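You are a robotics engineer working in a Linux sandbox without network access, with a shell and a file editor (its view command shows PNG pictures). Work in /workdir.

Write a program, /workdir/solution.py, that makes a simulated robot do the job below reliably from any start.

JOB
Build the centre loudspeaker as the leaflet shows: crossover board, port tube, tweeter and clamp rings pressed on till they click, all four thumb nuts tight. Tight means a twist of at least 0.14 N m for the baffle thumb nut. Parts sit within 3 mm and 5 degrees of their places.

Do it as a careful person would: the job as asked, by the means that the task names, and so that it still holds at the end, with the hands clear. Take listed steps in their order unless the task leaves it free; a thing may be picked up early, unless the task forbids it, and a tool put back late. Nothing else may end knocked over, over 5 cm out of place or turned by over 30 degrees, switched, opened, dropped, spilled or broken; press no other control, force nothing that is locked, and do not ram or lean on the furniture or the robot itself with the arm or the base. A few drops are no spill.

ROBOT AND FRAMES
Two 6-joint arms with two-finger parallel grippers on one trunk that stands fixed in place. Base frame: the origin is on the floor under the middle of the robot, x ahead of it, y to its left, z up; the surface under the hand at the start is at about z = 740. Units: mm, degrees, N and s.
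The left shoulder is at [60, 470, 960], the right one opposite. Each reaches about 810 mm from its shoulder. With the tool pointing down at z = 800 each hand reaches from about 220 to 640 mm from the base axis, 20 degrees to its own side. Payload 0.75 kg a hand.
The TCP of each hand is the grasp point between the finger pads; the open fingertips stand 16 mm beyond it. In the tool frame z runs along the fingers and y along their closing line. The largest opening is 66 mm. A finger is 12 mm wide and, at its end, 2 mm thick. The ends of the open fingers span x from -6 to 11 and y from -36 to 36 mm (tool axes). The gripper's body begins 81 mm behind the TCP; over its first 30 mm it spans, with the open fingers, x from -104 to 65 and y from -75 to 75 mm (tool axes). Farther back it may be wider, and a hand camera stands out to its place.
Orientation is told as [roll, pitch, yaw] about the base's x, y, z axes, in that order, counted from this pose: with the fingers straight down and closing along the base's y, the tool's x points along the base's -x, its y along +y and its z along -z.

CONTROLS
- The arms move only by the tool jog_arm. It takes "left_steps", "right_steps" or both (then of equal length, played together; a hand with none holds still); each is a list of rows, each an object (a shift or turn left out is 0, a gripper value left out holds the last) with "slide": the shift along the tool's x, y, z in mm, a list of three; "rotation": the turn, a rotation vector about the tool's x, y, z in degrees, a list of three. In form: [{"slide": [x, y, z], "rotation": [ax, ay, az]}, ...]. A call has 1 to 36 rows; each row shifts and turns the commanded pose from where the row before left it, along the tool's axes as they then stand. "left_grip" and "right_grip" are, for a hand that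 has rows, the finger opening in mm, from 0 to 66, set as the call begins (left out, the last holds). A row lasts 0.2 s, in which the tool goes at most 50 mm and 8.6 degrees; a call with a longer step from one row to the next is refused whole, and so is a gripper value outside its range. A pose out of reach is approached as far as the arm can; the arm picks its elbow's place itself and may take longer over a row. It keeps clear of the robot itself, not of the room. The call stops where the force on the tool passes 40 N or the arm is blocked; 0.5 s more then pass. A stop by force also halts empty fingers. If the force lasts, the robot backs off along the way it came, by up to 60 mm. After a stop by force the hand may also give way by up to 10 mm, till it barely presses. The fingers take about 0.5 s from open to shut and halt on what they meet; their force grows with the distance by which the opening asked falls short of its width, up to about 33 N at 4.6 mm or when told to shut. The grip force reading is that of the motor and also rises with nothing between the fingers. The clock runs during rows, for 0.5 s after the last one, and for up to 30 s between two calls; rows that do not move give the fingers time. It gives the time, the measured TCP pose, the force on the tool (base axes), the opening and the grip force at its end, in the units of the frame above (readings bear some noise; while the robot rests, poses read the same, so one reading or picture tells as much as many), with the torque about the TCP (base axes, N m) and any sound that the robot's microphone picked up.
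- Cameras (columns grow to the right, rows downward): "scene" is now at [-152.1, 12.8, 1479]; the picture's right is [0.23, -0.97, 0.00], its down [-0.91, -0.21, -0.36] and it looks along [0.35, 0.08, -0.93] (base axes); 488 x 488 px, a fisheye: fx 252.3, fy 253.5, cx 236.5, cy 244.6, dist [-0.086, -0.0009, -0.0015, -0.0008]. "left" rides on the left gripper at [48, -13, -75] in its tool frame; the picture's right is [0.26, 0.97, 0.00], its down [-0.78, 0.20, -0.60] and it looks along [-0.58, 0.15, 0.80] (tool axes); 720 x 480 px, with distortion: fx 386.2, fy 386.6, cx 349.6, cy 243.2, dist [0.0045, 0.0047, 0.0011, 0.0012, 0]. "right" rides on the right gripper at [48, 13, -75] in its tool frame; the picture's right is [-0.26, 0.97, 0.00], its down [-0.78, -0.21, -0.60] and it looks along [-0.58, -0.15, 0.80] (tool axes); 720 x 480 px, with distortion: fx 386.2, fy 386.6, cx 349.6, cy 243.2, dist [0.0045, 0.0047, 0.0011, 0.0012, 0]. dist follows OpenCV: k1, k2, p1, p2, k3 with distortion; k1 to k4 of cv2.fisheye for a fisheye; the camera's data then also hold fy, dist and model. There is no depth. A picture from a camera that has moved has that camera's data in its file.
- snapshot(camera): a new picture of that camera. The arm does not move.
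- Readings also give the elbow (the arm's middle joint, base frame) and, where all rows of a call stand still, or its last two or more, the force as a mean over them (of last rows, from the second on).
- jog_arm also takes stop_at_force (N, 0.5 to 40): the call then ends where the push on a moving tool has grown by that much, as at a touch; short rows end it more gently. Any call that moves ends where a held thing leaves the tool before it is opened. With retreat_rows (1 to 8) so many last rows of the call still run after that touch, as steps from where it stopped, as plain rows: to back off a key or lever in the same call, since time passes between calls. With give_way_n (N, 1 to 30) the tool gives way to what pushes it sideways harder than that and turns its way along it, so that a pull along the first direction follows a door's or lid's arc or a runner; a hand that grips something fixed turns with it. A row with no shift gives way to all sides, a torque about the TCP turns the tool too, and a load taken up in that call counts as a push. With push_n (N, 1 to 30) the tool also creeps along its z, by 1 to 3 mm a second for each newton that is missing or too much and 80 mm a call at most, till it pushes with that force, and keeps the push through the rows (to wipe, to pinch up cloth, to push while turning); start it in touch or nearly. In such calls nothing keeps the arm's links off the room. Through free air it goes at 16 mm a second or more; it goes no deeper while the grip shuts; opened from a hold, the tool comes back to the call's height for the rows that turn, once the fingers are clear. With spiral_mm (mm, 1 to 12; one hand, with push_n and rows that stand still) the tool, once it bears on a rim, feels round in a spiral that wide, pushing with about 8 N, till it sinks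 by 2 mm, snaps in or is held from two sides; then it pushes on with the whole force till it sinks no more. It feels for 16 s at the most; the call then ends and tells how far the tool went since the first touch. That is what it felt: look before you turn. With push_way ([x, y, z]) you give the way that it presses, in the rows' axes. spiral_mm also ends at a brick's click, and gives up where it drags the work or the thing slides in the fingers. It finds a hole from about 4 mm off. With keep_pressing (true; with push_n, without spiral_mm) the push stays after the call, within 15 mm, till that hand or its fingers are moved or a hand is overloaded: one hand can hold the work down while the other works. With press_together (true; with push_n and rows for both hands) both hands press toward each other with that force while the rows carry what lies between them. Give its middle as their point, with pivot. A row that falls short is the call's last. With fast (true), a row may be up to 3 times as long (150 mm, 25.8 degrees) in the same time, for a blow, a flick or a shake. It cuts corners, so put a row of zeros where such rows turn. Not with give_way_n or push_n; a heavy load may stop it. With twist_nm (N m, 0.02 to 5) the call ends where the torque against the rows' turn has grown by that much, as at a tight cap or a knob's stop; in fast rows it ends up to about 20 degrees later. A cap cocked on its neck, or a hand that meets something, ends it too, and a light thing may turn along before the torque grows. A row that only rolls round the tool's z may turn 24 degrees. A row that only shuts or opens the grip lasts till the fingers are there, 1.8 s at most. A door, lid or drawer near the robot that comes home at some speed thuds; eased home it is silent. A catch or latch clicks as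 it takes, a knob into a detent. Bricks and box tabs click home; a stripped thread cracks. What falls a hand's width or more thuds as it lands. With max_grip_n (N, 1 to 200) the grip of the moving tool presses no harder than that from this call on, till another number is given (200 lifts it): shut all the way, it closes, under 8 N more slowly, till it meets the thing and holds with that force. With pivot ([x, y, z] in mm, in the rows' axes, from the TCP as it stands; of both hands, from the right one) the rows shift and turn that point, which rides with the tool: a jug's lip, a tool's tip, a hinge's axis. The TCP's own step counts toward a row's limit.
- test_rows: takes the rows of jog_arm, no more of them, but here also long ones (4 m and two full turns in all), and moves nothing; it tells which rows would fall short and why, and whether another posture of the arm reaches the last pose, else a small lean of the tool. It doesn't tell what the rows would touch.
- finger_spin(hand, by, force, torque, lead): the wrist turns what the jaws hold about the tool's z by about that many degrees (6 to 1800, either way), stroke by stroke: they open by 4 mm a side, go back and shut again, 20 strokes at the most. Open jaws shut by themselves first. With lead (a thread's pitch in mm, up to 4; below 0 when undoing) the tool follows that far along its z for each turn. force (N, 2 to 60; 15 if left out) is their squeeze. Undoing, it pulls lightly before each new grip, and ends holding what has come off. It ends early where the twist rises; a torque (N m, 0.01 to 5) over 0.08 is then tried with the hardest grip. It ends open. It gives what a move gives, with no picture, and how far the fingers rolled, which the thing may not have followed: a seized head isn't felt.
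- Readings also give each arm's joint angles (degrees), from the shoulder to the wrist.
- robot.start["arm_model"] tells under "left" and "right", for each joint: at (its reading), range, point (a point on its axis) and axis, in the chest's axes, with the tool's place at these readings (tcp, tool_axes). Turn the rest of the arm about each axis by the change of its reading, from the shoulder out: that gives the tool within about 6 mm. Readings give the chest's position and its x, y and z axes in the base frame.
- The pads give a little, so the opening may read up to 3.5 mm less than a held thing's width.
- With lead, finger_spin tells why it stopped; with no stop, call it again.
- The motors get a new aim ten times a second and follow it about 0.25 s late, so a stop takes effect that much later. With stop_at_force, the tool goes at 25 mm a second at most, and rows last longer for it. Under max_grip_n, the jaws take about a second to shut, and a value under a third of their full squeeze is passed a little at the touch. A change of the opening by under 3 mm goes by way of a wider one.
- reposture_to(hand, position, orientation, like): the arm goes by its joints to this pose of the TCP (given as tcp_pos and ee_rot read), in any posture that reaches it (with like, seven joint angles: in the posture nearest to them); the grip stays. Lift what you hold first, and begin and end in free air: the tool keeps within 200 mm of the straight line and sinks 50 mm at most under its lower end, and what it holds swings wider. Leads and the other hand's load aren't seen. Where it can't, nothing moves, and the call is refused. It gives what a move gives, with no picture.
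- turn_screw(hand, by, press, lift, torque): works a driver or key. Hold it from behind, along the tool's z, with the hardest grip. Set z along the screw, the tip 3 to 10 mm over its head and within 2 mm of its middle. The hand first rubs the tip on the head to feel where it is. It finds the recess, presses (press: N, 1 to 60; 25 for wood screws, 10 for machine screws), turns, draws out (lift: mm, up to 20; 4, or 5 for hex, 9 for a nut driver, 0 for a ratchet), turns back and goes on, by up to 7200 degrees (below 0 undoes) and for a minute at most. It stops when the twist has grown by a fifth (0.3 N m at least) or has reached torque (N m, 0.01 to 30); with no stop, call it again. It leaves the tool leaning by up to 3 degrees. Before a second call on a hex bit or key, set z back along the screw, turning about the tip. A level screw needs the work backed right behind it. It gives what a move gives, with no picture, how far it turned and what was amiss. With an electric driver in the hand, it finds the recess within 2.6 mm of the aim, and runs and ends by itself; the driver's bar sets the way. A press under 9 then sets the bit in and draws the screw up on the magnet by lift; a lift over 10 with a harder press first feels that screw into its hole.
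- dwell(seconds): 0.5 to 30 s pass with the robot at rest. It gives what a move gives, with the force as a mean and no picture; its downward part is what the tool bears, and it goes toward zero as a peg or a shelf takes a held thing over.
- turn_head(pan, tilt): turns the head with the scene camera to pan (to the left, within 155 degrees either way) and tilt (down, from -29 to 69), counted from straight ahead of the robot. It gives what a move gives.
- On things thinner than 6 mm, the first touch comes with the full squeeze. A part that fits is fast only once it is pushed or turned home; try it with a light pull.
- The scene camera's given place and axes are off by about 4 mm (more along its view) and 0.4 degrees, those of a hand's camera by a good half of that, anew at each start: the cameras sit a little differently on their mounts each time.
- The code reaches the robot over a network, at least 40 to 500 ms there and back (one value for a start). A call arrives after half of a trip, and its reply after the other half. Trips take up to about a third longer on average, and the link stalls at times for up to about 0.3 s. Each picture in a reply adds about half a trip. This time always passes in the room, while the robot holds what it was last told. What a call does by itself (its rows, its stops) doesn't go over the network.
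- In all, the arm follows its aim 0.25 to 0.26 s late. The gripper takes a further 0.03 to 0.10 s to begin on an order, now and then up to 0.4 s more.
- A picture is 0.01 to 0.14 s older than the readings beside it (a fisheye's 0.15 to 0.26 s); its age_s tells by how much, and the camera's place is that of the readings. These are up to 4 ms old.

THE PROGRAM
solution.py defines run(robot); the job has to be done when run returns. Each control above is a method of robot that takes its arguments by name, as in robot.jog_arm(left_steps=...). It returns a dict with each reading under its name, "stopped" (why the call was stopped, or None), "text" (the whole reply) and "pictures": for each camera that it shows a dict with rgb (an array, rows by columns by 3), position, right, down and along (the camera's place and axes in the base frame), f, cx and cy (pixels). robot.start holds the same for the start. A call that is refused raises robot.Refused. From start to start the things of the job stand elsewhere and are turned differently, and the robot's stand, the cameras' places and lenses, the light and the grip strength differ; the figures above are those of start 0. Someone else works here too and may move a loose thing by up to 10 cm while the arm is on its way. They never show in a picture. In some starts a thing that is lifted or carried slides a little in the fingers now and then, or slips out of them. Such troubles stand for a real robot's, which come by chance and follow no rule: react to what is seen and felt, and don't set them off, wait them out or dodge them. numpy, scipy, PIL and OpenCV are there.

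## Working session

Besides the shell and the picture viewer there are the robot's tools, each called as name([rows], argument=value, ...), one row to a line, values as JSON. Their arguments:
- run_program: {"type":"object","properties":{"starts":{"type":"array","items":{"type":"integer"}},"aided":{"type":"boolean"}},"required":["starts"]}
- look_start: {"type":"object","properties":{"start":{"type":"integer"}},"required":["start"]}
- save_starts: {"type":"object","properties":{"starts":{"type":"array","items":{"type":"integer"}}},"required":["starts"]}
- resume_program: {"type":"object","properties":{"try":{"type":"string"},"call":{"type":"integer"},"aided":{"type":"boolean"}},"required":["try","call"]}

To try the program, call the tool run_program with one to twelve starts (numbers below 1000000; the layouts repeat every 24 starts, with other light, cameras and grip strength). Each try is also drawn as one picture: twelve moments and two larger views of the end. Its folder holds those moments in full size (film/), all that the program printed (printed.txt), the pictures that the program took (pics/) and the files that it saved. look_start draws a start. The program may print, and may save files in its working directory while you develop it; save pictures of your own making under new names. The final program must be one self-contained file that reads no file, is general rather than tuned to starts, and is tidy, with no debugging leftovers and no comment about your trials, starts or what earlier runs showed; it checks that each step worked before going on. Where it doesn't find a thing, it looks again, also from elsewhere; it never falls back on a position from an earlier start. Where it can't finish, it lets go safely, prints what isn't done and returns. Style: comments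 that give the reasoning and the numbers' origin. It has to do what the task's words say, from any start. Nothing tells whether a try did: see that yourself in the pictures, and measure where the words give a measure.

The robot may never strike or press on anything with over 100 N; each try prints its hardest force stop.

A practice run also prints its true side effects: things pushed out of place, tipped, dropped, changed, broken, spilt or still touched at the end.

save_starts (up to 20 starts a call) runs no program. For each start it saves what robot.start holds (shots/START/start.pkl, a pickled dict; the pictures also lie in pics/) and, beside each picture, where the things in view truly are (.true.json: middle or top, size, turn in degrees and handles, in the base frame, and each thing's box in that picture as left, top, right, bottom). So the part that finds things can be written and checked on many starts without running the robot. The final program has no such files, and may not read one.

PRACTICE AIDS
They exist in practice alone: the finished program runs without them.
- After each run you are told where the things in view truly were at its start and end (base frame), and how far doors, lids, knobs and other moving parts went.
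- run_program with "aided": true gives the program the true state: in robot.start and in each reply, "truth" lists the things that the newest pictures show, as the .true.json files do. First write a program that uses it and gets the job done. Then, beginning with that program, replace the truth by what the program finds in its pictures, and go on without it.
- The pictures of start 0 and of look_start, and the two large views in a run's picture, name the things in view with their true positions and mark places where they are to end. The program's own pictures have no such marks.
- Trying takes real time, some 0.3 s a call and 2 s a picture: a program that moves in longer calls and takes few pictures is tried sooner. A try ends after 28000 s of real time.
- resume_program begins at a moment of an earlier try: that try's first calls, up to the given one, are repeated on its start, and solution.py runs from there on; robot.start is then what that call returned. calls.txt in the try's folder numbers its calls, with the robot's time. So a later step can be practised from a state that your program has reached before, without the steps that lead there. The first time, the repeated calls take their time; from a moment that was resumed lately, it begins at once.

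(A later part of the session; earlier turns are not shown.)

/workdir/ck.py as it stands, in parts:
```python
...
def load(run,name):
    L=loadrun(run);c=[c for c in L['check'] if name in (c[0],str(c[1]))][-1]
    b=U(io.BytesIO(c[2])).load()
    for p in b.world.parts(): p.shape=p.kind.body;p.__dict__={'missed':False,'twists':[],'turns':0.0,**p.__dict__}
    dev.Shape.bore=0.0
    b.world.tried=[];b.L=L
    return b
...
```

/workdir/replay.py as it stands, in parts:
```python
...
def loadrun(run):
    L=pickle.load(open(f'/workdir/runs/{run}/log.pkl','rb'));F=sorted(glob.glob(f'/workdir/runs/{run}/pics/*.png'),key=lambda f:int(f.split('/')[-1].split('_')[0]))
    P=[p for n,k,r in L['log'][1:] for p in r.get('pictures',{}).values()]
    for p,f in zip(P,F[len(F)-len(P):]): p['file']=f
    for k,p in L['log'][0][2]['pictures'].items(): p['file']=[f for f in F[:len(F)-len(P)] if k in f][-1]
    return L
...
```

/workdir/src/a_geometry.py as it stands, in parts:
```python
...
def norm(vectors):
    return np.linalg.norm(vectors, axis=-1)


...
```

run_program(starts=[72,73,74,75,76,77,78,79,80,81,82,83], aided=false)

```text
start 72: the program ran to its end; ended at 2698 s after 1359 calls; force stops 0; side effects: none; picture: runs/034_start72/film.png
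truly, at the start (base frame, mm): speaker cabinet middle [542.0, 114.0, 788.0], turned -90.0 degrees; window brace middle [547.0, 380.0, 778.0], turned -8.0 degrees; front baffle middle [535.0, 523.0, 762.0], turned -8.0 degrees; felt pad middle [417.0, 183.0, 751.0], turned 44.0 degrees; felt pad middle [382.0, 97.0, 751.0], turned -88.0 degrees; woofer middle [425.0, -230.0, 767.0], turned 107.0 degrees; woofer middle [399.0, -3.0, 761.0], turned -15.0 degrees; crossover board middle [661.0, 81.0, 751.0], turned 106.0 degrees; tweeter middle [742.0, -244.0, 752.0], turned 84.0 degrees; port tube middle [489.0, -138.0, 773.0], turned 170.0 degrees; clamp ring middle [494.0, -405.0, 746.0], turned 12.0 degrees; clamp ring middle [515.0, -200.0, 752.0], turned -90.0 degrees; baffle thumb nut middle [372.0, -370.0, 747.0], turned 165.0 degrees; baffle thumb nut middle [427.0, -294.0, 753.0], turned -58.0 degrees; baffle thumb nut middle [698.0, -331.0, 747.0], turned 52.0 degrees; baffle thumb nut middle [547.0, -146.0, 753.0], turned -5.0 degrees
truly, at the end (base frame, mm): speaker cabinet middle [412.0, 104.0, 788.0], turned -104.0 degrees; front baffle middle [411.0, 99.0, 819.0], turned -104.0 degrees; woofer middle [393.0, 27.0, 811.0], turned -25.0 degrees; woofer middle [421.0, 144.0, 811.0], turned -10.0 degrees; tweeter middle [408.0, 85.0, 821.0], turned -114.0 degrees; port tube middle [435.0, 200.0, 806.0], turned -143.0 degrees; clamp ring middle [394.0, 27.0, 830.0], turned -115.0 degrees; clamp ring middle [422.0, 144.0, 830.0], turned 125.0 degrees; baffle thumb nut middle [421.0, -42.0, 831.0], turned 11.0 degrees; baffle thumb nut middle [484.0, 218.0, 831.0], turned 89.0 degrees; orange plug middle [400.0, -521.0, 746.0], turned -175.0 degrees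; orange plug middle [440.0, -521.0, 746.0], turned -80.0 degrees; red plug middle [474.0, -521.0, 746.0], turned -6.0 degrees; orange lead middle [420.0, -663.0, 742.0]; red plug middle [514.0, -521.0, 746.0], turned -144.0 degrees; red lead middle [494.0, -663.0, 742.0]
Trying again: the felt pad is no longer where it lay.
Trying again: the thumb nut is not between the fingers.
The loudspeaker is built.

start 73: the program ran to its end; ended at 2183 s after 1216 calls; force stops 0; side effects: none; picture: runs/034_start73/film.png
truly, at the start (base frame, mm): speaker cabinet middle [495.0, 66.0, 788.0], turned -90.0 degrees; window brace middle [512.0, 330.0, 778.0], turned 0.0 degrees; front baffle middle [480.0, 470.0, 762.0], turned 0.0 degrees; felt pad middle [370.0, 330.0, 757.0], turned 0.0 degrees; felt pad middle [356.0, 185.0, 751.0], turned -104.0 degrees; woofer middle [644.0, -233.0, 761.0], turned 171.0 degrees; woofer middle [621.0, -63.0, 761.0], turned -156.0 degrees; crossover board middle [579.0, 365.0, 757.0], turned 88.0 degrees; tweeter middle [312.0, -309.0, 752.0], turned -138.0 degrees; port tube middle [432.0, -287.0, 773.0], turned 177.0 degrees; clamp ring middle [331.0, 76.0, 746.0], turned -162.0 degrees; clamp ring middle [579.0, -445.0, 746.0], turned 172.0 degrees; baffle thumb nut middle [377.0, -57.0, 747.0], turned -56.0 degrees; baffle thumb nut middle [641.0, -168.0, 747.0], turned 97.0 degrees; baffle thumb nut middle [530.0, -193.0, 753.0], turned -97.0 degrees; speaker driver tray middle [470.0, -240.0, 746.0], turned -90.0 degrees
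truly, at the end (base frame, mm): speaker cabinet middle [332.0, 53.0, 788.0], turned -91.0 degrees; front baffle middle [332.0, 47.0, 819.0], turned -91.0 degrees; woofer middle [331.0, -27.0, 811.0], turned -85.0 degrees; woofer middle [333.0, 93.0, 811.0], turned -111.0 degrees; tweeter middle [332.0, 33.0, 821.0], turned -34.0 degrees; port tube middle [334.0, 151.0, 806.0], turned -122.0 degrees; clamp ring middle [333.0, 93.0, 830.0], turned -135.0 degrees; clamp ring middle [331.0, -27.0, 830.0], turned -129.0 degrees; baffle thumb nut middle [374.0, -87.0, 831.0], turned -82.0 degrees; baffle thumb nut middle [377.0, 181.0, 831.0], turned -56.0 degrees; orange plug middle [350.0, -571.0, 746.0], turned -175.0 degrees; orange plug middle [390.0, -571.0, 746.0], turned -80.0 degrees; red plug middle [424.0, -571.0, 746.0], turned -6.0 degrees; red plug middle [464.0, -571.0, 746.0], turned -144.0 degrees; orange lead middle [370.0, -713.0, 742.0]; yellow plug middle [498.0, -571.0, 746.0], turned -175.0 degrees
The loudspeaker is built.

start 74: the program ran to its end; ended at 2609 s after 1257 calls; force stops 0; side effects: none; picture: runs/034_start74/film.png
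truly, at the start (base frame, mm): speaker cabinet middle [493.0, -56.0, 788.0], turned -167.0 degrees; window brace middle [520.0, 282.0, 778.0], turned -3.0 degrees; front baffle middle [496.0, 423.0, 762.0], turned -3.0 degrees; felt pad middle [375.0, 104.0, 751.0], turned 69.0 degrees; felt pad middle [424.0, 304.0, 757.0], turned 134.0 degrees; woofer middle [703.0, -341.0, 761.0], turned -170.0 degrees; woofer middle [681.0, -238.0, 761.0], turned 177.0 degrees; crossover board middle [610.0, 98.0, 751.0], turned 146.0 degrees; tweeter middle [442.0, -314.0, 758.0], turned -108.0 degrees; port tube middle [313.0, -190.0, 767.0], turned -163.0 degrees; clamp ring middle [489.0, 126.0, 746.0], turned -153.0 degrees; clamp ring middle [602.0, -490.0, 746.0], turned -42.0 degrees; baffle thumb nut middle [486.0, -258.0, 753.0], turned -96.0 degrees; baffle thumb nut middle [447.0, -461.0, 747.0], turned 126.0 degrees; baffle thumb nut middle [319.0, -301.0, 747.0], turned 72.0 degrees; baffle thumb nut middle [316.0, -346.0, 747.0], turned 99.0 degrees
truly, at the end (base frame, mm): speaker cabinet middle [355.0, 41.0, 788.0], turned -97.0 degrees; front baffle middle [355.0, 34.0, 819.0], turned -97.0 degrees; woofer middle [346.0, -39.0, 811.0], turned -41.0 degrees; woofer middle [360.0, 79.0, 811.0], turned -44.0 degrees; tweeter middle [353.0, 20.0, 821.0], turned -81.0 degrees; port tube middle [367.0, 138.0, 806.0], turned 143.0 degrees; clamp ring middle [360.0, 80.0, 830.0], turned 50.0 degrees; clamp ring middle [346.0, -39.0, 830.0], turned 11.0 degrees; baffle thumb nut middle [413.0, 163.0, 831.0], turned -44.0 degrees; orange plug middle [350.0, -621.0, 746.0], turned -175.0 degrees; orange plug middle [390.0, -621.0, 746.0], turned -80.0 degrees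; red plug middle [424.0, -621.0, 746.0], turned -6.0 degrees; red plug middle [464.0, -621.0, 746.0], turned -144.0 degrees; blue gig t-shirt middle [442.0, 749.0, 793.0], its own corners (two of the hem, then the upper outer ends) [[532.0, 719.0, 742.0], [487.0, 737.0, 741.0], [518.0, 809.0, 755.0], [520.0, 787.0, 742.0]], the middle of its top edge [400.0, 748.0, 838.0], 10% lying open; yellow plug middle [498.0, -621.0, 746.0], turned -175.0 degrees; orange lead middle [370.0, -763.0, 742.0]
Trying again: the tweeter is no longer where it lay.
The loudspeaker is built.

start 75: the program ran to its end; ended at 2744 s after 1317 calls; force stops 0; side effects: none; picture: runs/034_start75/film.png
truly, at the start (base frame, mm): speaker cabinet middle [558.0, 21.0, 788.0], turned -111.0 degrees; window brace middle [508.0, 284.0, 778.0], turned 0.0 degrees; front baffle middle [476.0, 424.0, 762.0], turned 0.0 degrees; felt pad middle [420.0, 310.0, 757.0], turned -139.0 degrees; felt pad middle [401.0, 58.0, 751.0], turned -160.0 degrees; woofer middle [739.0, -408.0, 761.0], turned 111.0 degrees; woofer middle [464.0, -322.0, 767.0], turned 0.0 degrees; crossover board middle [698.0, 336.0, 751.0], turned -53.0 degrees; tweeter middle [328.0, -464.0, 752.0], turned -149.0 degrees; port tube middle [451.0, -506.0, 767.0], turned 131.0 degrees; clamp ring middle [659.0, -289.0, 746.0], turned 83.0 degrees; clamp ring middle [448.0, -222.0, 752.0], turned -102.0 degrees; baffle thumb nut middle [590.0, -259.0, 753.0], turned 5.0 degrees; baffle thumb nut middle [516.0, -210.0, 753.0], turned 1.0 degrees; baffle thumb nut middle [419.0, -34.0, 747.0], turned -130.0 degrees; baffle thumb nut middle [416.0, -101.0, 747.0], turned 170.0 degrees
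truly, at the end (base frame, mm): speaker cabinet middle [391.0, 61.0, 788.0], turned -114.0 degrees; front baffle middle [389.0, 54.0, 819.0], turned -115.0 degrees; woofer middle [359.0, -13.0, 811.0], turned -153.0 degrees; woofer middle [408.0, 96.0, 811.0], turned -55.0 degrees; tweeter middle [384.0, 41.0, 821.0], turned 97.0 degrees; port tube middle [433.0, 149.0, 806.0], turned -147.0 degrees; clamp ring middle [359.0, -13.0, 830.0], turned 59.0 degrees; clamp ring middle [408.0, 96.0, 830.0], turned -97.0 degrees; baffle thumb nut middle [485.0, 159.0, 831.0], turned 61.0 degrees; baffle thumb nut middle [374.0, -85.0, 831.0], turned 161.0 degrees; orange plug middle [350.0, -621.0, 746.0], turned -175.0 degrees; orange plug middle [390.0, -621.0, 746.0], turned -80.0 degrees; red plug middle [424.0, -621.0, 746.0], turned -6.0 degrees; red plug middle [464.0, -621.0, 746.0], turned -144.0 degrees; blue gig t-shirt middle [442.0, 749.0, 793.0], its own corners (two of the hem, then the upper outer ends) [[531.0, 719.0, 742.0], [487.0, 737.0, 741.0], [518.0, 809.0, 755.0], [520.0, 787.0, 742.0]], the middle of its top edge [400.0, 748.0, 838.0], 10% lying open; yellow plug middle [498.0, -621.0, 746.0], turned -175.0 degrees
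Trying again: the felt pad is no longer where it lay.
The loudspeaker is built.

start 76: the program ran to its end; ended at 2629 s after 1388 calls; force stops 0; side effects: none; picture: runs/034_start76/film.png
truly, at the start (base frame, mm): speaker cabinet middle [508.0, 146.0, 788.0], turned -88.0 degrees; window brace middle [501.0, 429.0, 778.0], turned -1.0 degrees; front baffle middle [470.0, 570.0, 762.0], turned -1.0 degrees; felt pad middle [355.0, 211.0, 751.0], turned -6.0 degrees; felt pad middle [567.0, 441.0, 757.0], turned 98.0 degrees; woofer middle [631.0, 66.0, 761.0], turned -172.0 degrees; woofer middle [538.0, -221.0, 767.0], turned -113.0 degrees; crossover board middle [627.0, 274.0, 751.0], turned -102.0 degrees; tweeter middle [397.0, 4.0, 752.0], turned -105.0 degrees; port tube middle [381.0, -242.0, 773.0], turned -160.0 degrees; clamp ring middle [381.0, -86.0, 752.0], turned 74.0 degrees; clamp ring middle [621.0, -25.0, 746.0], turned 98.0 degrees; baffle thumb nut middle [650.0, 175.0, 747.0], turned -56.0 degrees; baffle thumb nut middle [361.0, 75.0, 747.0], turned 136.0 degrees; baffle thumb nut middle [644.0, -133.0, 747.0], turned 179.0 degrees; speaker driver tray middle [458.0, -168.0, 746.0], turned -92.0 degrees
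truly, at the end (base frame, mm): speaker cabinet middle [347.0, 184.0, 788.0], turned -93.0 degrees; front baffle middle [347.0, 178.0, 819.0], turned -93.0 degrees; woofer middle [349.0, 224.0, 811.0], turned 108.0 degrees; woofer middle [344.0, 104.0, 811.0], turned 19.0 degrees; tweeter middle [347.0, 164.0, 821.0], turned 118.0 degrees; port tube middle [352.0, 281.0, 806.0], turned -119.0 degrees; clamp ring middle [350.0, 224.0, 830.0], turned -108.0 degrees; clamp ring middle [344.0, 104.0, 830.0], turned -82.0 degrees; baffle thumb nut middle [384.0, 42.0, 831.0], turned -44.0 degrees; baffle thumb nut middle [296.0, 47.0, 831.0], turned 111.0 degrees; orange plug middle [350.0, -471.0, 746.0], turned -175.0 degrees; orange plug middle [390.0, -471.0, 746.0], turned -80.0 degrees; orange lead middle [370.0, -613.0, 742.0]; red plug middle [424.0, -471.0, 746.0], turned -6.0 degrees; red lead middle [444.0, -613.0, 742.0]; red plug middle [464.0, -471.0, 746.0], turned -144.0 degrees
Trying again: the thumb nut has turned too far in the fingers.
Trying again: the thumb nut is no longer where it lay.
Trying again: the fingers did not get the thumb nut.
The loudspeaker is built.

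start 77: the program ran to its end; ended at 2639 s after 1307 calls; force stops 1, the hardest at 40 N; side effects: none; picture: runs/034_start77/film.png
truly, at the start (base frame, mm): speaker cabinet middle [533.0, 84.0, 788.0], turned 88.0 degrees; window brace middle [512.0, 330.0, 778.0], turned 0.0 degrees; front baffle middle [480.0, 470.0, 762.0], turned 0.0 degrees; felt pad middle [370.0, 330.0, 757.0], turned 0.0 degrees; felt pad middle [393.0, 158.0, 751.0], turned 37.0 degrees; woofer middle [310.0, -233.0, 761.0], turned -5.0 degrees; woofer middle [627.0, -123.0, 761.0], turned -154.0 degrees; crossover board middle [580.0, 330.0, 757.0], turned -90.0 degrees; tweeter middle [575.0, -281.0, 758.0], turned -78.0 degrees; port tube middle [397.0, -7.0, 767.0], turned -11.0 degrees; clamp ring middle [473.0, -170.0, 752.0], turned 77.0 degrees; clamp ring middle [414.0, -318.0, 752.0], turned -158.0 degrees; baffle thumb nut middle [652.0, -333.0, 747.0], turned 16.0 degrees; baffle thumb nut middle [368.0, 65.0, 747.0], turned 63.0 degrees; baffle thumb nut middle [349.0, -397.0, 747.0], turned 55.0 degrees; baffle thumb nut middle [636.0, -242.0, 747.0], turned -169.0 degrees
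truly, at the end (base frame, mm): speaker cabinet middle [344.0, 60.0, 788.0], turned 90.0 degrees; front baffle middle [344.0, 66.0, 819.0], turned 90.0 degrees; woofer middle [344.0, 20.0, 811.0], turned 10.0 degrees; woofer middle [343.0, 140.0, 811.0], turned -88.0 degrees; tweeter middle [344.0, 80.0, 821.0], turned 117.0 degrees; port tube middle [345.0, -38.0, 806.0], turned -11.0 degrees; clamp ring middle [344.0, 140.0, 830.0], turned 102.0 degrees; clamp ring middle [345.0, 20.0, 830.0], turned -128.0 degrees; baffle thumb nut middle [386.0, 200.0, 831.0], turned -132.0 degrees; orange plug middle [350.0, -571.0, 746.0], turned -175.0 degrees; orange plug middle [390.0, -571.0, 746.0], turned -80.0 degrees; red plug middle [424.0, -571.0, 746.0], turned -6.0 degrees; red plug middle [464.0, -571.0, 746.0], turned -144.0 degrees; orange lead middle [370.0, -713.0, 742.0]; yellow plug middle [498.0, -571.0, 746.0], turned -175.0 degrees; red lead middle [444.0, -713.0, 742.0]
Trying again: the thumb nut slipped out of the fingers.
Trying again: the cabinet is no longer where it stood.
Trying again: the woofer slipped out of the fingers.
Trying again: the fingers did not get the clamp ring.
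The loudspeaker is built.

start 78: the program ran to its end; ended at 2070 s after 1223 calls; force stops 0; side effects: none; picture: runs/034_start78/film.png
truly, at the start (base frame, mm): speaker cabinet middle [504.0, 85.0, 788.0], turned 91.0 degrees; window brace middle [510.0, 334.0, 778.0], turned 1.0 degrees; front baffle middle [475.0, 474.0, 762.0], turned 1.0 degrees; felt pad middle [361.0, 189.0, 751.0], turned 134.0 degrees; felt pad middle [423.0, 349.0, 757.0], turned 121.0 degrees; woofer middle [345.0, 43.0, 761.0], turned -29.0 degrees; woofer middle [309.0, -332.0, 761.0], turned -106.0 degrees; crossover board middle [644.0, 126.0, 751.0], turned -104.0 degrees; tweeter middle [390.0, -423.0, 752.0], turned 4.0 degrees; port tube middle [438.0, -248.0, 773.0], turned 100.0 degrees; clamp ring middle [538.0, -434.0, 746.0], turned 148.0 degrees; clamp ring middle [717.0, -308.0, 746.0], turned -4.0 degrees; baffle thumb nut middle [414.0, 65.0, 747.0], turned 16.0 degrees; baffle thumb nut middle [619.0, -430.0, 747.0], turned 19.0 degrees; speaker driver tray middle [466.0, -215.0, 746.0], turned -91.0 degrees; speaker panel tray middle [476.0, 399.0, 749.0], turned -89.0 degrees
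truly, at the end (base frame, mm): speaker cabinet middle [343.0, 72.0, 788.0], turned 83.0 degrees; front baffle middle [343.0, 78.0, 819.0], turned 83.0 degrees; woofer middle [352.0, 151.0, 811.0], turned 144.0 degrees; woofer middle [337.0, 32.0, 811.0], turned 67.0 degrees; tweeter middle [345.0, 92.0, 821.0], turned -154.0 degrees; port tube middle [330.0, -26.0, 806.0], turned 124.0 degrees; clamp ring middle [338.0, 32.0, 830.0], turned -11.0 degrees; clamp ring middle [352.0, 151.0, 830.0], turned -11.0 degrees; baffle thumb nut middle [403.0, 206.0, 831.0], turned 81.0 degrees; orange plug middle [350.0, -571.0, 746.0], turned -175.0 degrees; orange plug middle [390.0, -571.0, 746.0], turned -80.0 degrees; red plug middle [424.0, -571.0, 746.0], turned -6.0 degrees; red plug middle [464.0, -571.0, 746.0], turned -144.0 degrees; orange lead middle [370.0, -713.0, 742.0]; yellow plug middle [498.0, -571.0, 746.0], turned -175.0 degrees; speaker panel tray middle [475.0, 398.0, 749.0], turned -89.0 degrees
Trying again: the fingers did not get the tweeter.
The loudspeaker is built.

start 79: the program ran to its end; ended at 2415 s after 1335 calls; force stops 1, the hardest at 40 N; side effects: none; picture: runs/034_start79/film.png
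truly, at the start (base frame, mm): speaker cabinet middle [505.0, 162.0, 788.0], turned -89.0 degrees; window brace middle [512.0, 430.0, 778.0], turned 0.0 degrees; front baffle middle [480.0, 570.0, 762.0], turned 0.0 degrees; felt pad middle [419.0, 448.0, 757.0], turned -94.0 degrees; felt pad middle [386.0, 255.0, 751.0], turned -158.0 degrees; woofer middle [701.0, -167.0, 761.0], turned -26.0 degrees; woofer middle [606.0, -315.0, 761.0], turned 155.0 degrees; crossover board middle [585.0, 460.0, 757.0], turned 82.0 degrees; tweeter middle [479.0, -180.0, 758.0], turned 22.0 degrees; port tube middle [619.0, 101.0, 767.0], turned 58.0 degrees; clamp ring middle [318.0, 106.0, 746.0], turned 143.0 degrees; clamp ring middle [479.0, -347.0, 746.0], turned -145.0 degrees; baffle thumb nut middle [399.0, 53.0, 747.0], turned 76.0 degrees; baffle thumb nut middle [386.0, 146.0, 747.0], turned -173.0 degrees; baffle thumb nut middle [392.0, -310.0, 747.0], turned -116.0 degrees; baffle thumb nut middle [292.0, -101.0, 747.0], turned -147.0 degrees
truly, at the end (base frame, mm): speaker cabinet middle [337.0, 185.0, 788.0], turned -89.0 degrees; front baffle middle [338.0, 179.0, 819.0], turned -89.0 degrees; woofer middle [337.0, 225.0, 811.0], turned 35.0 degrees; woofer middle [339.0, 105.0, 811.0], turned 160.0 degrees; tweeter middle [338.0, 165.0, 821.0], turned -145.0 degrees; port tube middle [337.0, 283.0, 806.0], turned -105.0 degrees; clamp ring middle [338.0, 225.0, 830.0], turned -99.0 degrees; clamp ring middle [339.0, 105.0, 830.0], turned 6.0 degrees; baffle thumb nut middle [383.0, 45.0, 831.0], turned -146.0 degrees; baffle thumb nut middle [295.0, 44.0, 831.0], turned -97.0 degrees; orange plug middle [350.0, -471.0, 746.0], turned -175.0 degrees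; orange lead middle [370.0, -613.0, 742.0]; orange plug middle [390.0, -471.0, 746.0], turned -80.0 degrees; red plug middle [424.0, -471.0, 746.0], turned -6.0 degrees; red lead middle [444.0, -613.0, 742.0]; speaker panel tray middle [480.0, 495.0, 749.0], turned -90.0 degrees
The loudspeaker is built.

start 80: the program ran to its end; ended at 2722 s after 1402 calls; force stops 0; side effects: none; picture: runs/034_start80/film.png
truly, at the start (base frame, mm): speaker cabinet middle [450.0, 70.0, 788.0], turned -90.0 degrees; window brace middle [462.0, 330.0, 778.0], turned 0.0 degrees; front baffle middle [430.0, 470.0, 762.0], turned 0.0 degrees; felt pad middle [320.0, 330.0, 757.0], turned 0.0 degrees; felt pad middle [607.0, 148.0, 751.0], turned 126.0 degrees; woofer middle [342.0, 105.0, 761.0], turned -114.0 degrees; woofer middle [612.0, -223.0, 761.0], turned -48.0 degrees; crossover board middle [536.0, 370.0, 757.0], turned -95.0 degrees; tweeter middle [336.0, -262.0, 758.0], turned -176.0 degrees; port tube middle [410.0, -208.0, 773.0], turned -171.0 degrees; clamp ring middle [605.0, -136.0, 746.0], turned 86.0 degrees; clamp ring middle [396.0, -398.0, 746.0], turned -92.0 degrees; baffle thumb nut middle [307.0, 38.0, 747.0], turned -23.0 degrees; baffle thumb nut middle [472.0, -95.0, 750.0], turned -170.0 degrees; baffle thumb nut middle [520.0, -197.0, 753.0], turned -129.0 degrees; speaker driver tray middle [420.0, -240.0, 746.0], turned -90.0 degrees
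truly, at the end (base frame, mm): speaker cabinet middle [289.0, 35.0, 788.0], turned -91.0 degrees; front baffle middle [288.0, 29.0, 819.0], turned -91.0 degrees; felt pad middle [288.0, -65.0, 760.0], turned 89.0 degrees; woofer middle [290.0, 75.0, 811.0], turned -145.0 degrees; woofer middle [287.0, -45.0, 811.0], turned -164.0 degrees; tweeter middle [288.0, 15.0, 821.0], turned -147.0 degrees; port tube middle [291.0, 133.0, 806.0], turned -157.0 degrees; clamp ring middle [287.0, -45.0, 830.0], turned -172.0 degrees; clamp ring middle [289.0, 75.0, 830.0], turned 101.0 degrees; baffle thumb nut middle [330.0, -106.0, 831.0], turned -118.0 degrees; baffle thumb nut middle [336.0, 162.0, 831.0], turned 153.0 degrees; orange plug middle [300.0, -571.0, 746.0], turned -175.0 degrees; orange plug middle [340.0, -571.0, 746.0], turned -80.0 degrees; red plug middle [374.0, -571.0, 746.0], turned -6.0 degrees; red plug middle [414.0, -571.0, 746.0], turned -144.0 degrees; yellow plug middle [448.0, -571.0, 746.0], turned -175.0 degrees
Trying again: the thumb nut slipped out of the fingers.
Trying again: the thumb nut is no longer where it lay.
The loudspeaker is built.

start 81: the program ran to its end; ended at 2504 s after 1214 calls; force stops 0; side effects: none; picture: runs/034_start81/film.png
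truly, at the start (base frame, mm): speaker cabinet middle [541.0, 27.0, 788.0], turned -61.0 degrees; window brace middle [524.0, 286.0, 778.0], turned -1.0 degrees; front baffle middle [494.0, 426.0, 762.0], turned -1.0 degrees; felt pad middle [382.0, 287.0, 757.0], turned -1.0 degrees; felt pad middle [457.0, 287.0, 757.0], turned -1.0 degrees; woofer middle [494.0, -200.0, 767.0], turned -138.0 degrees; woofer middle [746.0, -342.0, 761.0], turned -89.0 degrees; crossover board middle [355.0, 74.0, 751.0], turned 11.0 degrees; tweeter middle [662.0, -270.0, 752.0], turned -57.0 degrees; port tube middle [469.0, -458.0, 767.0], turned 34.0 degrees; clamp ring middle [362.0, -319.0, 752.0], turned 91.0 degrees; clamp ring middle [379.0, -229.0, 752.0], turned 82.0 degrees; baffle thumb nut middle [390.0, -396.0, 753.0], turned 155.0 degrees; baffle thumb nut middle [673.0, -166.0, 747.0], turned 51.0 degrees; baffle thumb nut middle [312.0, -15.0, 747.0], turned -68.0 degrees; baffle thumb nut middle [358.0, -111.0, 747.0], turned 32.0 degrees
truly, at the end (base frame, mm): speaker cabinet middle [369.0, 10.0, 788.0], turned -85.0 degrees; front baffle middle [369.0, 4.0, 819.0], turned -85.0 degrees; felt pad middle [366.0, 38.0, 760.0], turned 95.0 degrees; woofer middle [365.0, 50.0, 811.0], turned 152.0 degrees; woofer middle [376.0, -70.0, 811.0], turned 52.0 degrees; crossover board middle [372.0, -25.0, 765.0], turned -85.0 degrees; tweeter middle [370.0, -10.0, 821.0], turned -81.0 degrees; port tube middle [360.0, 108.0, 806.0], turned 120.0 degrees; clamp ring middle [365.0, 50.0, 830.0], turned -72.0 degrees; clamp ring middle [376.0, -69.0, 830.0], turned 104.0 degrees; baffle thumb nut middle [401.0, 142.0, 831.0], turned 155.0 degrees; baffle thumb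 nut middle [425.0, -125.0, 831.0], turned -110.0 degrees; orange plug middle [350.0, -621.0, 746.0], turned -175.0 degrees; orange plug middle [390.0, -621.0, 746.0], turned -80.0 degrees; red plug middle [424.0, -621.0, 746.0], turned -6.0 degrees; red plug middle [464.0, -621.0, 746.0], turned -144.0 degrees
The loudspeaker is built.

start 82: the program ran to its end; ended at 2471 s after 1234 calls; force stops 0; side effects: none; picture: runs/034_start82/film.png
truly, at the start (base frame, mm): speaker cabinet middle [484.0, 68.0, 788.0], turned -94.0 degrees; window brace middle [516.0, 338.0, 778.0], turned 2.0 degrees; front baffle middle [480.0, 477.0, 762.0], turned 2.0 degrees; felt pad middle [449.0, 311.0, 757.0], turned -62.0 degrees; felt pad middle [606.0, 126.0, 751.0], turned 29.0 degrees; woofer middle [477.0, -201.0, 767.0], turned -160.0 degrees; woofer middle [317.0, -403.0, 761.0], turned 129.0 degrees; crossover board middle [368.0, 131.0, 751.0], turned 172.0 degrees; tweeter middle [306.0, -147.0, 752.0], turned -16.0 degrees; port tube middle [398.0, -438.0, 767.0], turned 28.0 degrees; clamp ring middle [341.0, 27.0, 746.0], turned 122.0 degrees; clamp ring middle [689.0, -273.0, 746.0], turned -114.0 degrees; baffle thumb nut middle [642.0, -389.0, 747.0], turned -30.0 degrees; baffle thumb nut middle [472.0, -399.0, 747.0], turned 6.0 degrees; baffle thumb nut middle [389.0, -322.0, 753.0], turned 166.0 degrees; baffle thumb nut middle [339.0, -61.0, 747.0], turned -137.0 degrees
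truly, at the end (base frame, mm): speaker cabinet middle [356.0, 68.0, 788.0], turned -94.0 degrees; front baffle middle [356.0, 61.0, 819.0], turned -94.0 degrees; woofer middle [359.0, 107.0, 811.0], turned -31.0 degrees; woofer middle [350.0, -13.0, 811.0], turned -175.0 degrees; tweeter middle [355.0, 47.0, 821.0], turned -110.0 degrees; port tube middle [363.0, 165.0, 806.0], turned 99.0 degrees; clamp ring middle [359.0, 107.0, 830.0], turned -33.0 degrees; clamp ring middle [350.0, -13.0, 830.0], turned -28.0 degrees; baffle thumb nut middle [410.0, 192.0, 831.0], turned 25.0 degrees; baffle thumb nut middle [322.0, 199.0, 831.0], turned -143.0 degrees; orange plug middle [350.0, -571.0, 746.0], turned -175.0 degrees; orange plug middle [390.0, -571.0, 746.0], turned -80.0 degrees; red plug middle [424.0, -571.0, 746.0], turned -6.0 degrees; red plug middle [464.0, -571.0, 746.0], turned -144.0 degrees; orange lead middle [370.0, -713.0, 742.0]; yellow plug middle [498.0, -571.0, 746.0], turned -175.0 degrees
The loudspeaker is built.

start 83: the program ran to its end; ended at 2788 s after 1478 calls; force stops 0; side effects: none; picture: runs/034_start83/film.png
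truly, at the start (base frame, mm): speaker cabinet middle [414.0, 130.0, 788.0], turned -31.0 degrees; window brace middle [476.0, 378.0, 778.0], turned 4.0 degrees; front baffle middle [433.0, 515.0, 762.0], turned 4.0 degrees; felt pad middle [335.0, 367.0, 757.0], turned 4.0 degrees; felt pad middle [409.0, 373.0, 757.0], turned 4.0 degrees; woofer middle [502.0, -152.0, 767.0], turned -148.0 degrees; woofer middle [638.0, -216.0, 761.0], turned -8.0 degrees; crossover board middle [551.0, 390.0, 757.0], turned 12.0 degrees; tweeter middle [341.0, -165.0, 758.0], turned -26.0 degrees; port tube middle [562.0, -375.0, 767.0], turned -72.0 degrees; clamp ring middle [415.0, -112.0, 752.0], turned -90.0 degrees; clamp ring middle [415.0, -200.0, 752.0], turned -90.0 degrees; baffle thumb nut middle [365.0, -380.0, 747.0], turned -165.0 degrees; baffle thumb nut middle [566.0, -25.0, 747.0], turned -46.0 degrees; speaker driver tray middle [420.0, -190.0, 746.0], turned -90.0 degrees; red plug middle [414.0, -521.0, 746.0], turned -144.0 degrees
truly, at the end (base frame, mm): speaker cabinet middle [370.0, 215.0, 788.0], turned -2.0 degrees; front baffle middle [377.0, 215.0, 819.0], turned -2.0 degrees; woofer middle [331.0, 216.0, 811.0], turned -121.0 degrees; woofer middle [451.0, 211.0, 811.0], turned 35.0 degrees; tweeter middle [391.0, 214.0, 821.0], turned 17.0 degrees; port tube middle [273.0, 219.0, 806.0], turned -14.0 degrees; clamp ring middle [331.0, 216.0, 830.0], turned 86.0 degrees; clamp ring middle [451.0, 211.0, 830.0], turned -47.0 degrees; baffle thumb nut middle [509.0, 166.0, 831.0], turned -111.0 degrees; orange plug middle [300.0, -521.0, 746.0], turned -175.0 degrees; orange plug middle [340.0, -521.0, 746.0], turned -80.0 degrees; red plug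 middle [374.0, -521.0, 746.0], turned -6.0 degrees; red plug middle [414.0, -521.0, 746.0], turned -144.0 degrees; orange lead middle [320.0, -663.0, 742.0]; yellow plug middle [448.0, -521.0, 746.0], turned -175.0 degrees; red lead middle [394.0, -663.0, 742.0]
Trying again: the thumb nut is not between the fingers.
The loudspeaker is built.
```

```bash
cd /workdir && ls runs/034_start72 runs/034_start72/film | head -40 && cat raw.py && tail -3 runs/034_start72/calls.txt | cut -c1-400 && grep -n -i "force" runs/034_start77/calls.txt | grep -i stop | cut -c1-300 | head; grep -n -i "force" runs/034_start79/calls.txt | grep -i stop | cut -c1-300 | head
```

```text
runs/034_start72:
calls.txt
film
film.png
pics
printed.txt
solution.py

runs/034_start72/film:
00_0s.png
01_62s.png
02_135s.png
03_277s.png
04_429s.png
05_661s.png
06_915s.png
07_1195s.png
08_1485s.png
09_1840s.png
10_2276s.png
11_2698s.png
"""raw.py RUN cols scale n... : montage of raw pictures"""
import sys,glob,cv2,numpy as np
run,cols,sc=sys.argv[1],int(sys.argv[2]),float(sys.argv[3]);T=[]
for n in sys.argv[4:]:
    im=cv2.imread(glob.glob(f'runs/{run}/pics/{int(n):03d}_*.png')[0]);im=cv2.resize(im,(int(720*sc),int(480*sc)),interpolation=cv2.INTER_AREA)
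    cv2.putText(im,n,(3,15),0,.55,(0,255,255),1);T.append(im)
T+=[T[0]*0]*(-len(T)%cols)
cv2.imwrite('tmp/m.png',np.vstack([np.hstack(T[i:i+cols]) for i in range(0,len(T),cols)]))
1357 2691.8 s jog_arm
1358 2692.1 s snapshot
1359 2698.1 s jog_arm
```

View /workdir/runs/034_start77/film.png

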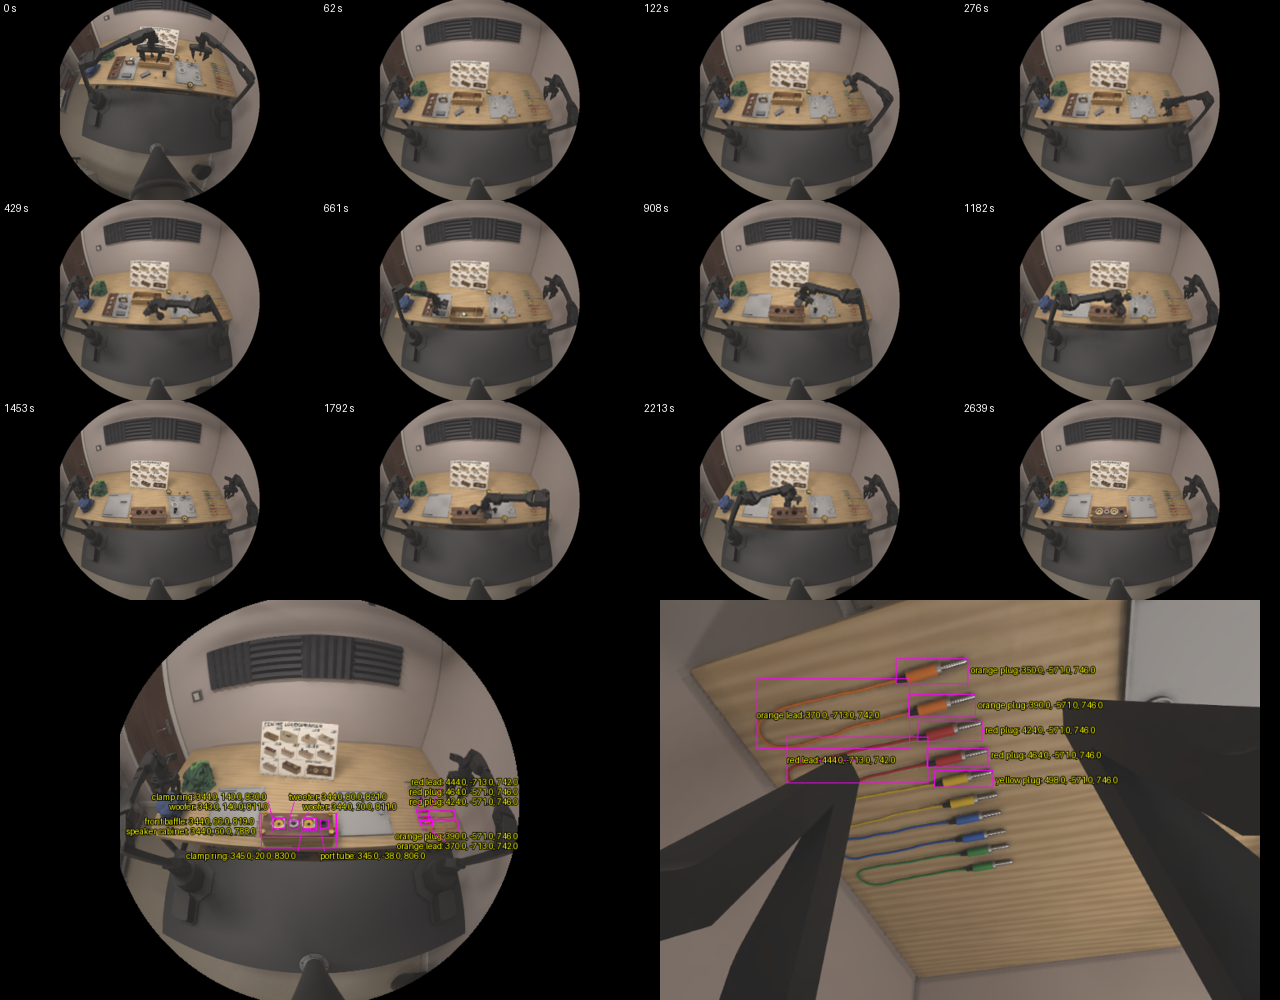

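```bash
cd /workdir && cat > endm.py <<'E'
"""endm.py RUN : montage of the last hand pictures of each try"""
import sys,glob,cv2,numpy as np,re
T=[]
for d in sorted(glob.glob(f'runs/{sys.argv[1]}_start*')):
    fs=sorted(glob.glob(d+'/pics/*.png'),key=lambda f:int(f.split('/')[-1].split('_')[0]))
    fs=[f for f in fs if 'scene' not in f]
    im=cv2.resize(cv2.imread(fs[-1]),(480,320),interpolation=cv2.INTER_AREA)
    cv2.putText(im,d.split('_')[-1]+' '+fs[-1].split('/')[-1],(3,15),0,.55,(0,255,255),1);T.append(im)
    print(d,len(fs),fs[-1])
T+=[T[0]*0]*(-len(T)%3)
cv2.imwrite('tmp/m.png',np.vstack([np.hstack(T[i:i+3]) for i in range(0,len(T),3)]))
E
python3 endm.py 034
```

```text
runs/034_start72 257 runs/034_start72/pics/1423_right.png
runs/034_start73 245 runs/034_start73/pics/1276_right.png
runs/034_start74 246 runs/034_start74/pics/1319_right.png
runs/034_start75 246 runs/034_start75/pics/1379_right.png
runs/034_start76 269 runs/034_start76/pics/1454_left.png
runs/034_start77 254 runs/034_start77/pics/1370_left.png
runs/034_start78 231 runs/034_start78/pics/1282_left.png
runs/034_start79 254 runs/034_start79/pics/1397_left.png
runs/034_start80 298 runs/034_start80/pics/1467_right.png
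runs/034_start81 231 runs/034_start81/pics/1276_right.png
runs/034_start82 248 runs/034_start82/pics/1297_right.png
runs/034_start83 273 runs/034_start83/pics/1545_left.png
```

View /workdir/tmp/m.png

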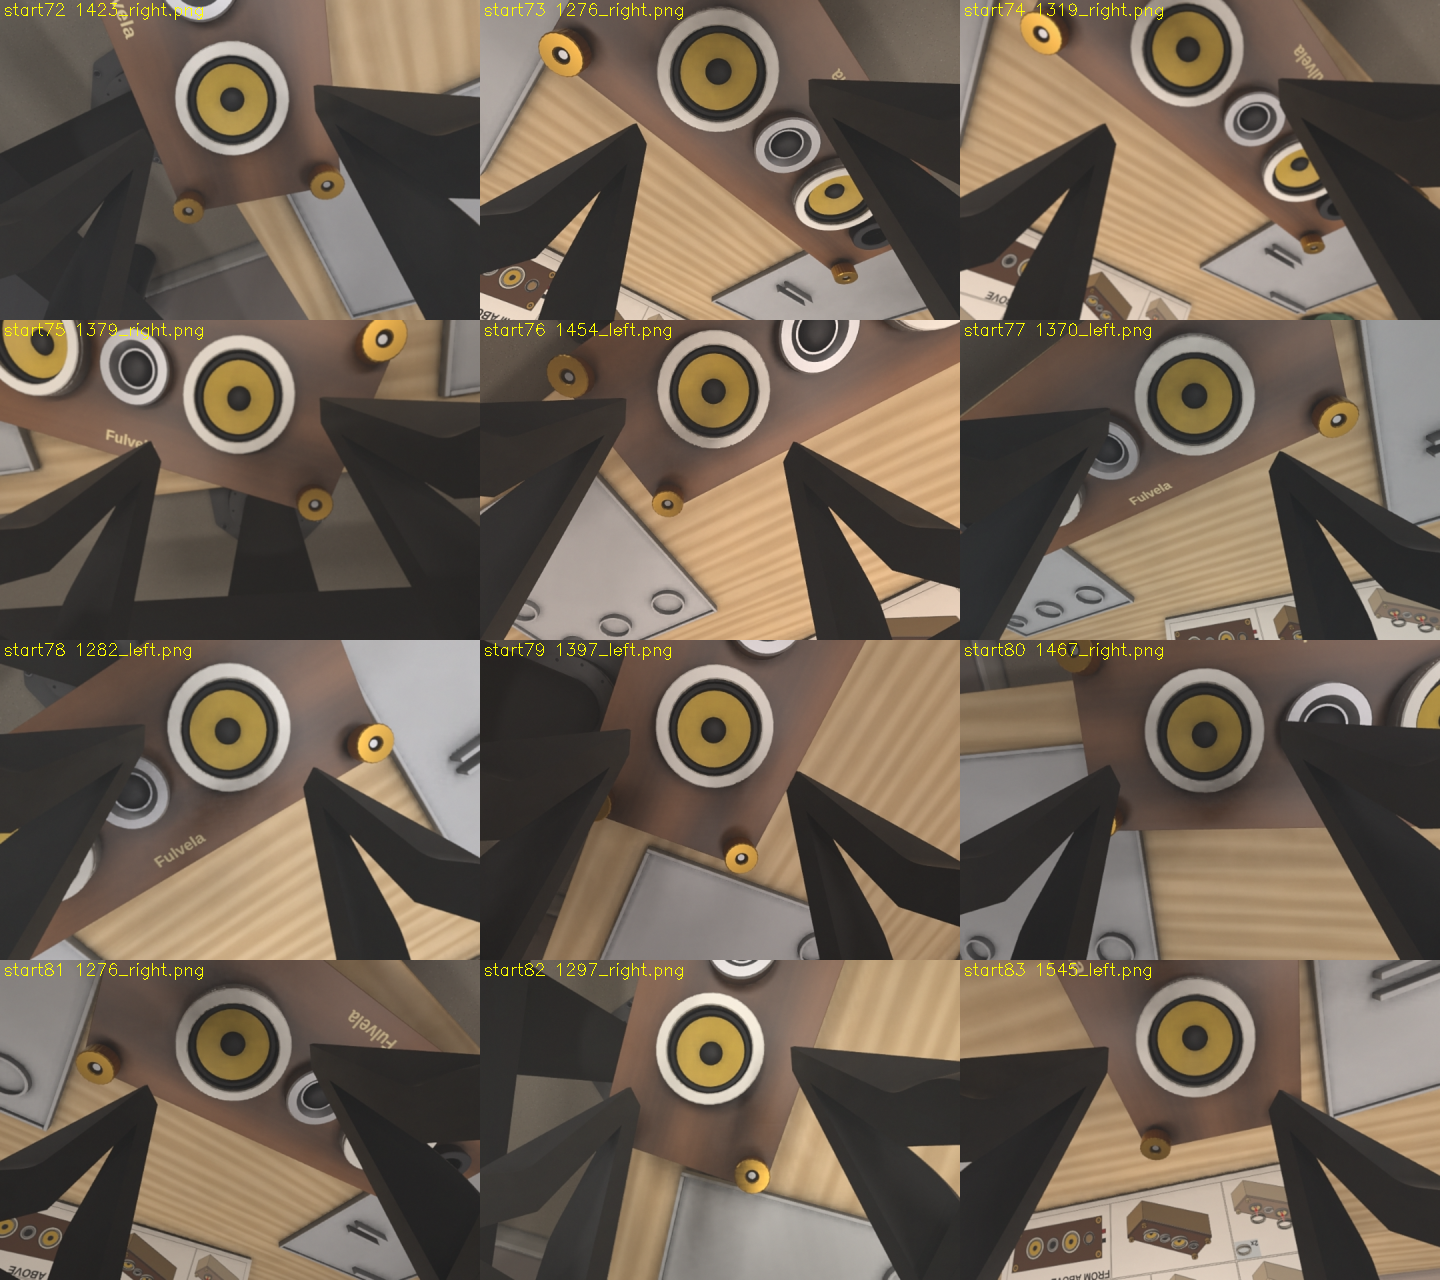

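```bash
cd /workdir && cat > inm.py <<'E'
"""inm.py RUN : the last pictures of the open cabinet in each try"""
import sys,glob,cv2,numpy as np,json
T=[]
num=lambda f:int(f.split('/')[-1].split('_')[0])
for d in sorted(glob.glob(f'runs/{sys.argv[1]}_start*')):
    fs=[f for f in sorted(glob.glob(d+'/pics/*.png'),key=num) if 'scene' not in f]
    rows=[]
    for f in fs:
        im=cv2.imread(f)[::4,::4].astype(float)+1
        b,g,r=im[...,0],im[...,1],im[...,2]
        green=((g>1.35*r)&(g>1.1*b)&(g>50)).mean()
        j=json.load(open(f[:-4]+'.json'))
        rows.append((num(f),round(green,3),np.round(j['position']).astype(int).tolist()))
    print(d);print(' '.join(f'{n}:{g}' for n,g,p in rows if g>0.004 and n>200))
E
OMP_NUM_THREADS=1 python3 inm.py 034
```

```text
runs/034_start72
241:0.017 244:0.022 252:0.016 254:0.02 261:0.01 264:0.015 272:0.023 274:0.012
runs/034_start73
225:0.005 269:0.021 272:0.027 279:0.038 281:0.049 283:0.034 293:0.016
runs/034_start74
228:0.017 231:0.021 238:0.011 262:0.027
runs/034_start75
251:0.009 259:0.008 262:0.012 269:0.01 271:0.025 274:0.009
runs/034_start76
229:0.012 232:0.018 239:0.011 241:0.01
runs/034_start77
255:0.024 258:0.034 265:0.035 268:0.04 270:0.027 281:0.018
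runs/034_start78
221:0.007 224:0.007 232:0.005 234:0.011 241:0.013 244:0.021 252:0.031 254:0.014 731:0.005 871:0.005
runs/034_start79
244:0.017 247:0.025 254:0.032 256:0.04 258:0.026 268:0.01
runs/034_start80
202:0.007 360:0.013 363:0.017 370:0.023 373:0.019 475:0.007
runs/034_start81
221:0.006 224:0.02 227:0.034 234:0.04 236:0.023 239:0.006 367:0.005
runs/034_start82
260:0.016 263:0.016 270:0.021 273:0.021 275:0.006
runs/034_start83
202:0.01 205:0.016 213:0.016 215:0.029 217:0.015 283:0.006 341:0.007 343:0.01 372:0.007 1309:0.009 1319:0.006
```

```bash
cd /workdir && cat > inm.py <<'E'
"""inm.py RUN : the last pictures of the open cabinet in each try (the last before the hand goes to the baffle)"""
import sys,glob,cv2,numpy as np,json,re
T=[]
num=lambda f:int(f.split('/')[-1].split('_')[0])
for d in sorted(glob.glob(f'runs/{sys.argv[1]}_start*')):
    fs=[f for f in sorted(glob.glob(d+'/pics/*.png'),key=num) if 'scene' not in f and 270<num(f)<700]
    R=[]
    for f in fs:
        im=cv2.imread(f)[::4,::4]
        h=cv2.cvtColor(im,cv2.COLOR_BGR2HSV).astype(float)
        brown=((h[...,0]<13)&(h[...,1]>75)&(h[...,2]>55)&(h[...,2]<175))[10:70,50:130].mean()
        j=json.load(open(f[:-4]+'.json'))
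        p,a=np.array(j['position']),np.array(j['along']);q=p+a*(800-p[2])/a[2]
        R.append((num(f),brown,q,f))
    print(d,' '.join(f'{n}:{b:.1f}({q[0]:.0f},{q[1]:.0f})' for n,b,q,f in R if n<520) if len(sys.argv)>2 else '')
    k=next(i for i in range(len(R)-5) if all(r[1]>0.22 for r in R[i:i+5]))
    cab=np.median([r[2] for r in R[k+2:k+7]],0)
    while np.linalg.norm(R[k][2]-cab)<170: k-=1
    while np.linalg.norm(R[k][2]-cab)>=170: k-=1
    for r in R[k-1:k+1]:
        im=cv2.resize(cv2.imread(r[3]),(390,260),interpolation=cv2.INTER_AREA)
        cv2.putText(im,d.split('_')[-1]+' '+str(r[0]),(3,15),0,.55,(0,255,255),1);T.append(im)
T+=[T[0]*0]*(-len(T)%4)
cv2.imwrite('tmp/m.png',np.vstack([np.hstack(T[i:i+4]) for i in range(0,len(T),4)]))
E
OMP_NUM_THREADS=1 python3 inm.py 034
```

```text
runs/034_start72 
runs/034_start73 
runs/034_start74 
runs/034_start75 
runs/034_start76 
runs/034_start77 Traceback (most recent call last):
  File "/workdir/inm.py", line 16, in <module>
    k=next(i for i in range(len(R)-5) if all(r[1]>0.22 for r in R[i:i+5]))
StopIteration
```

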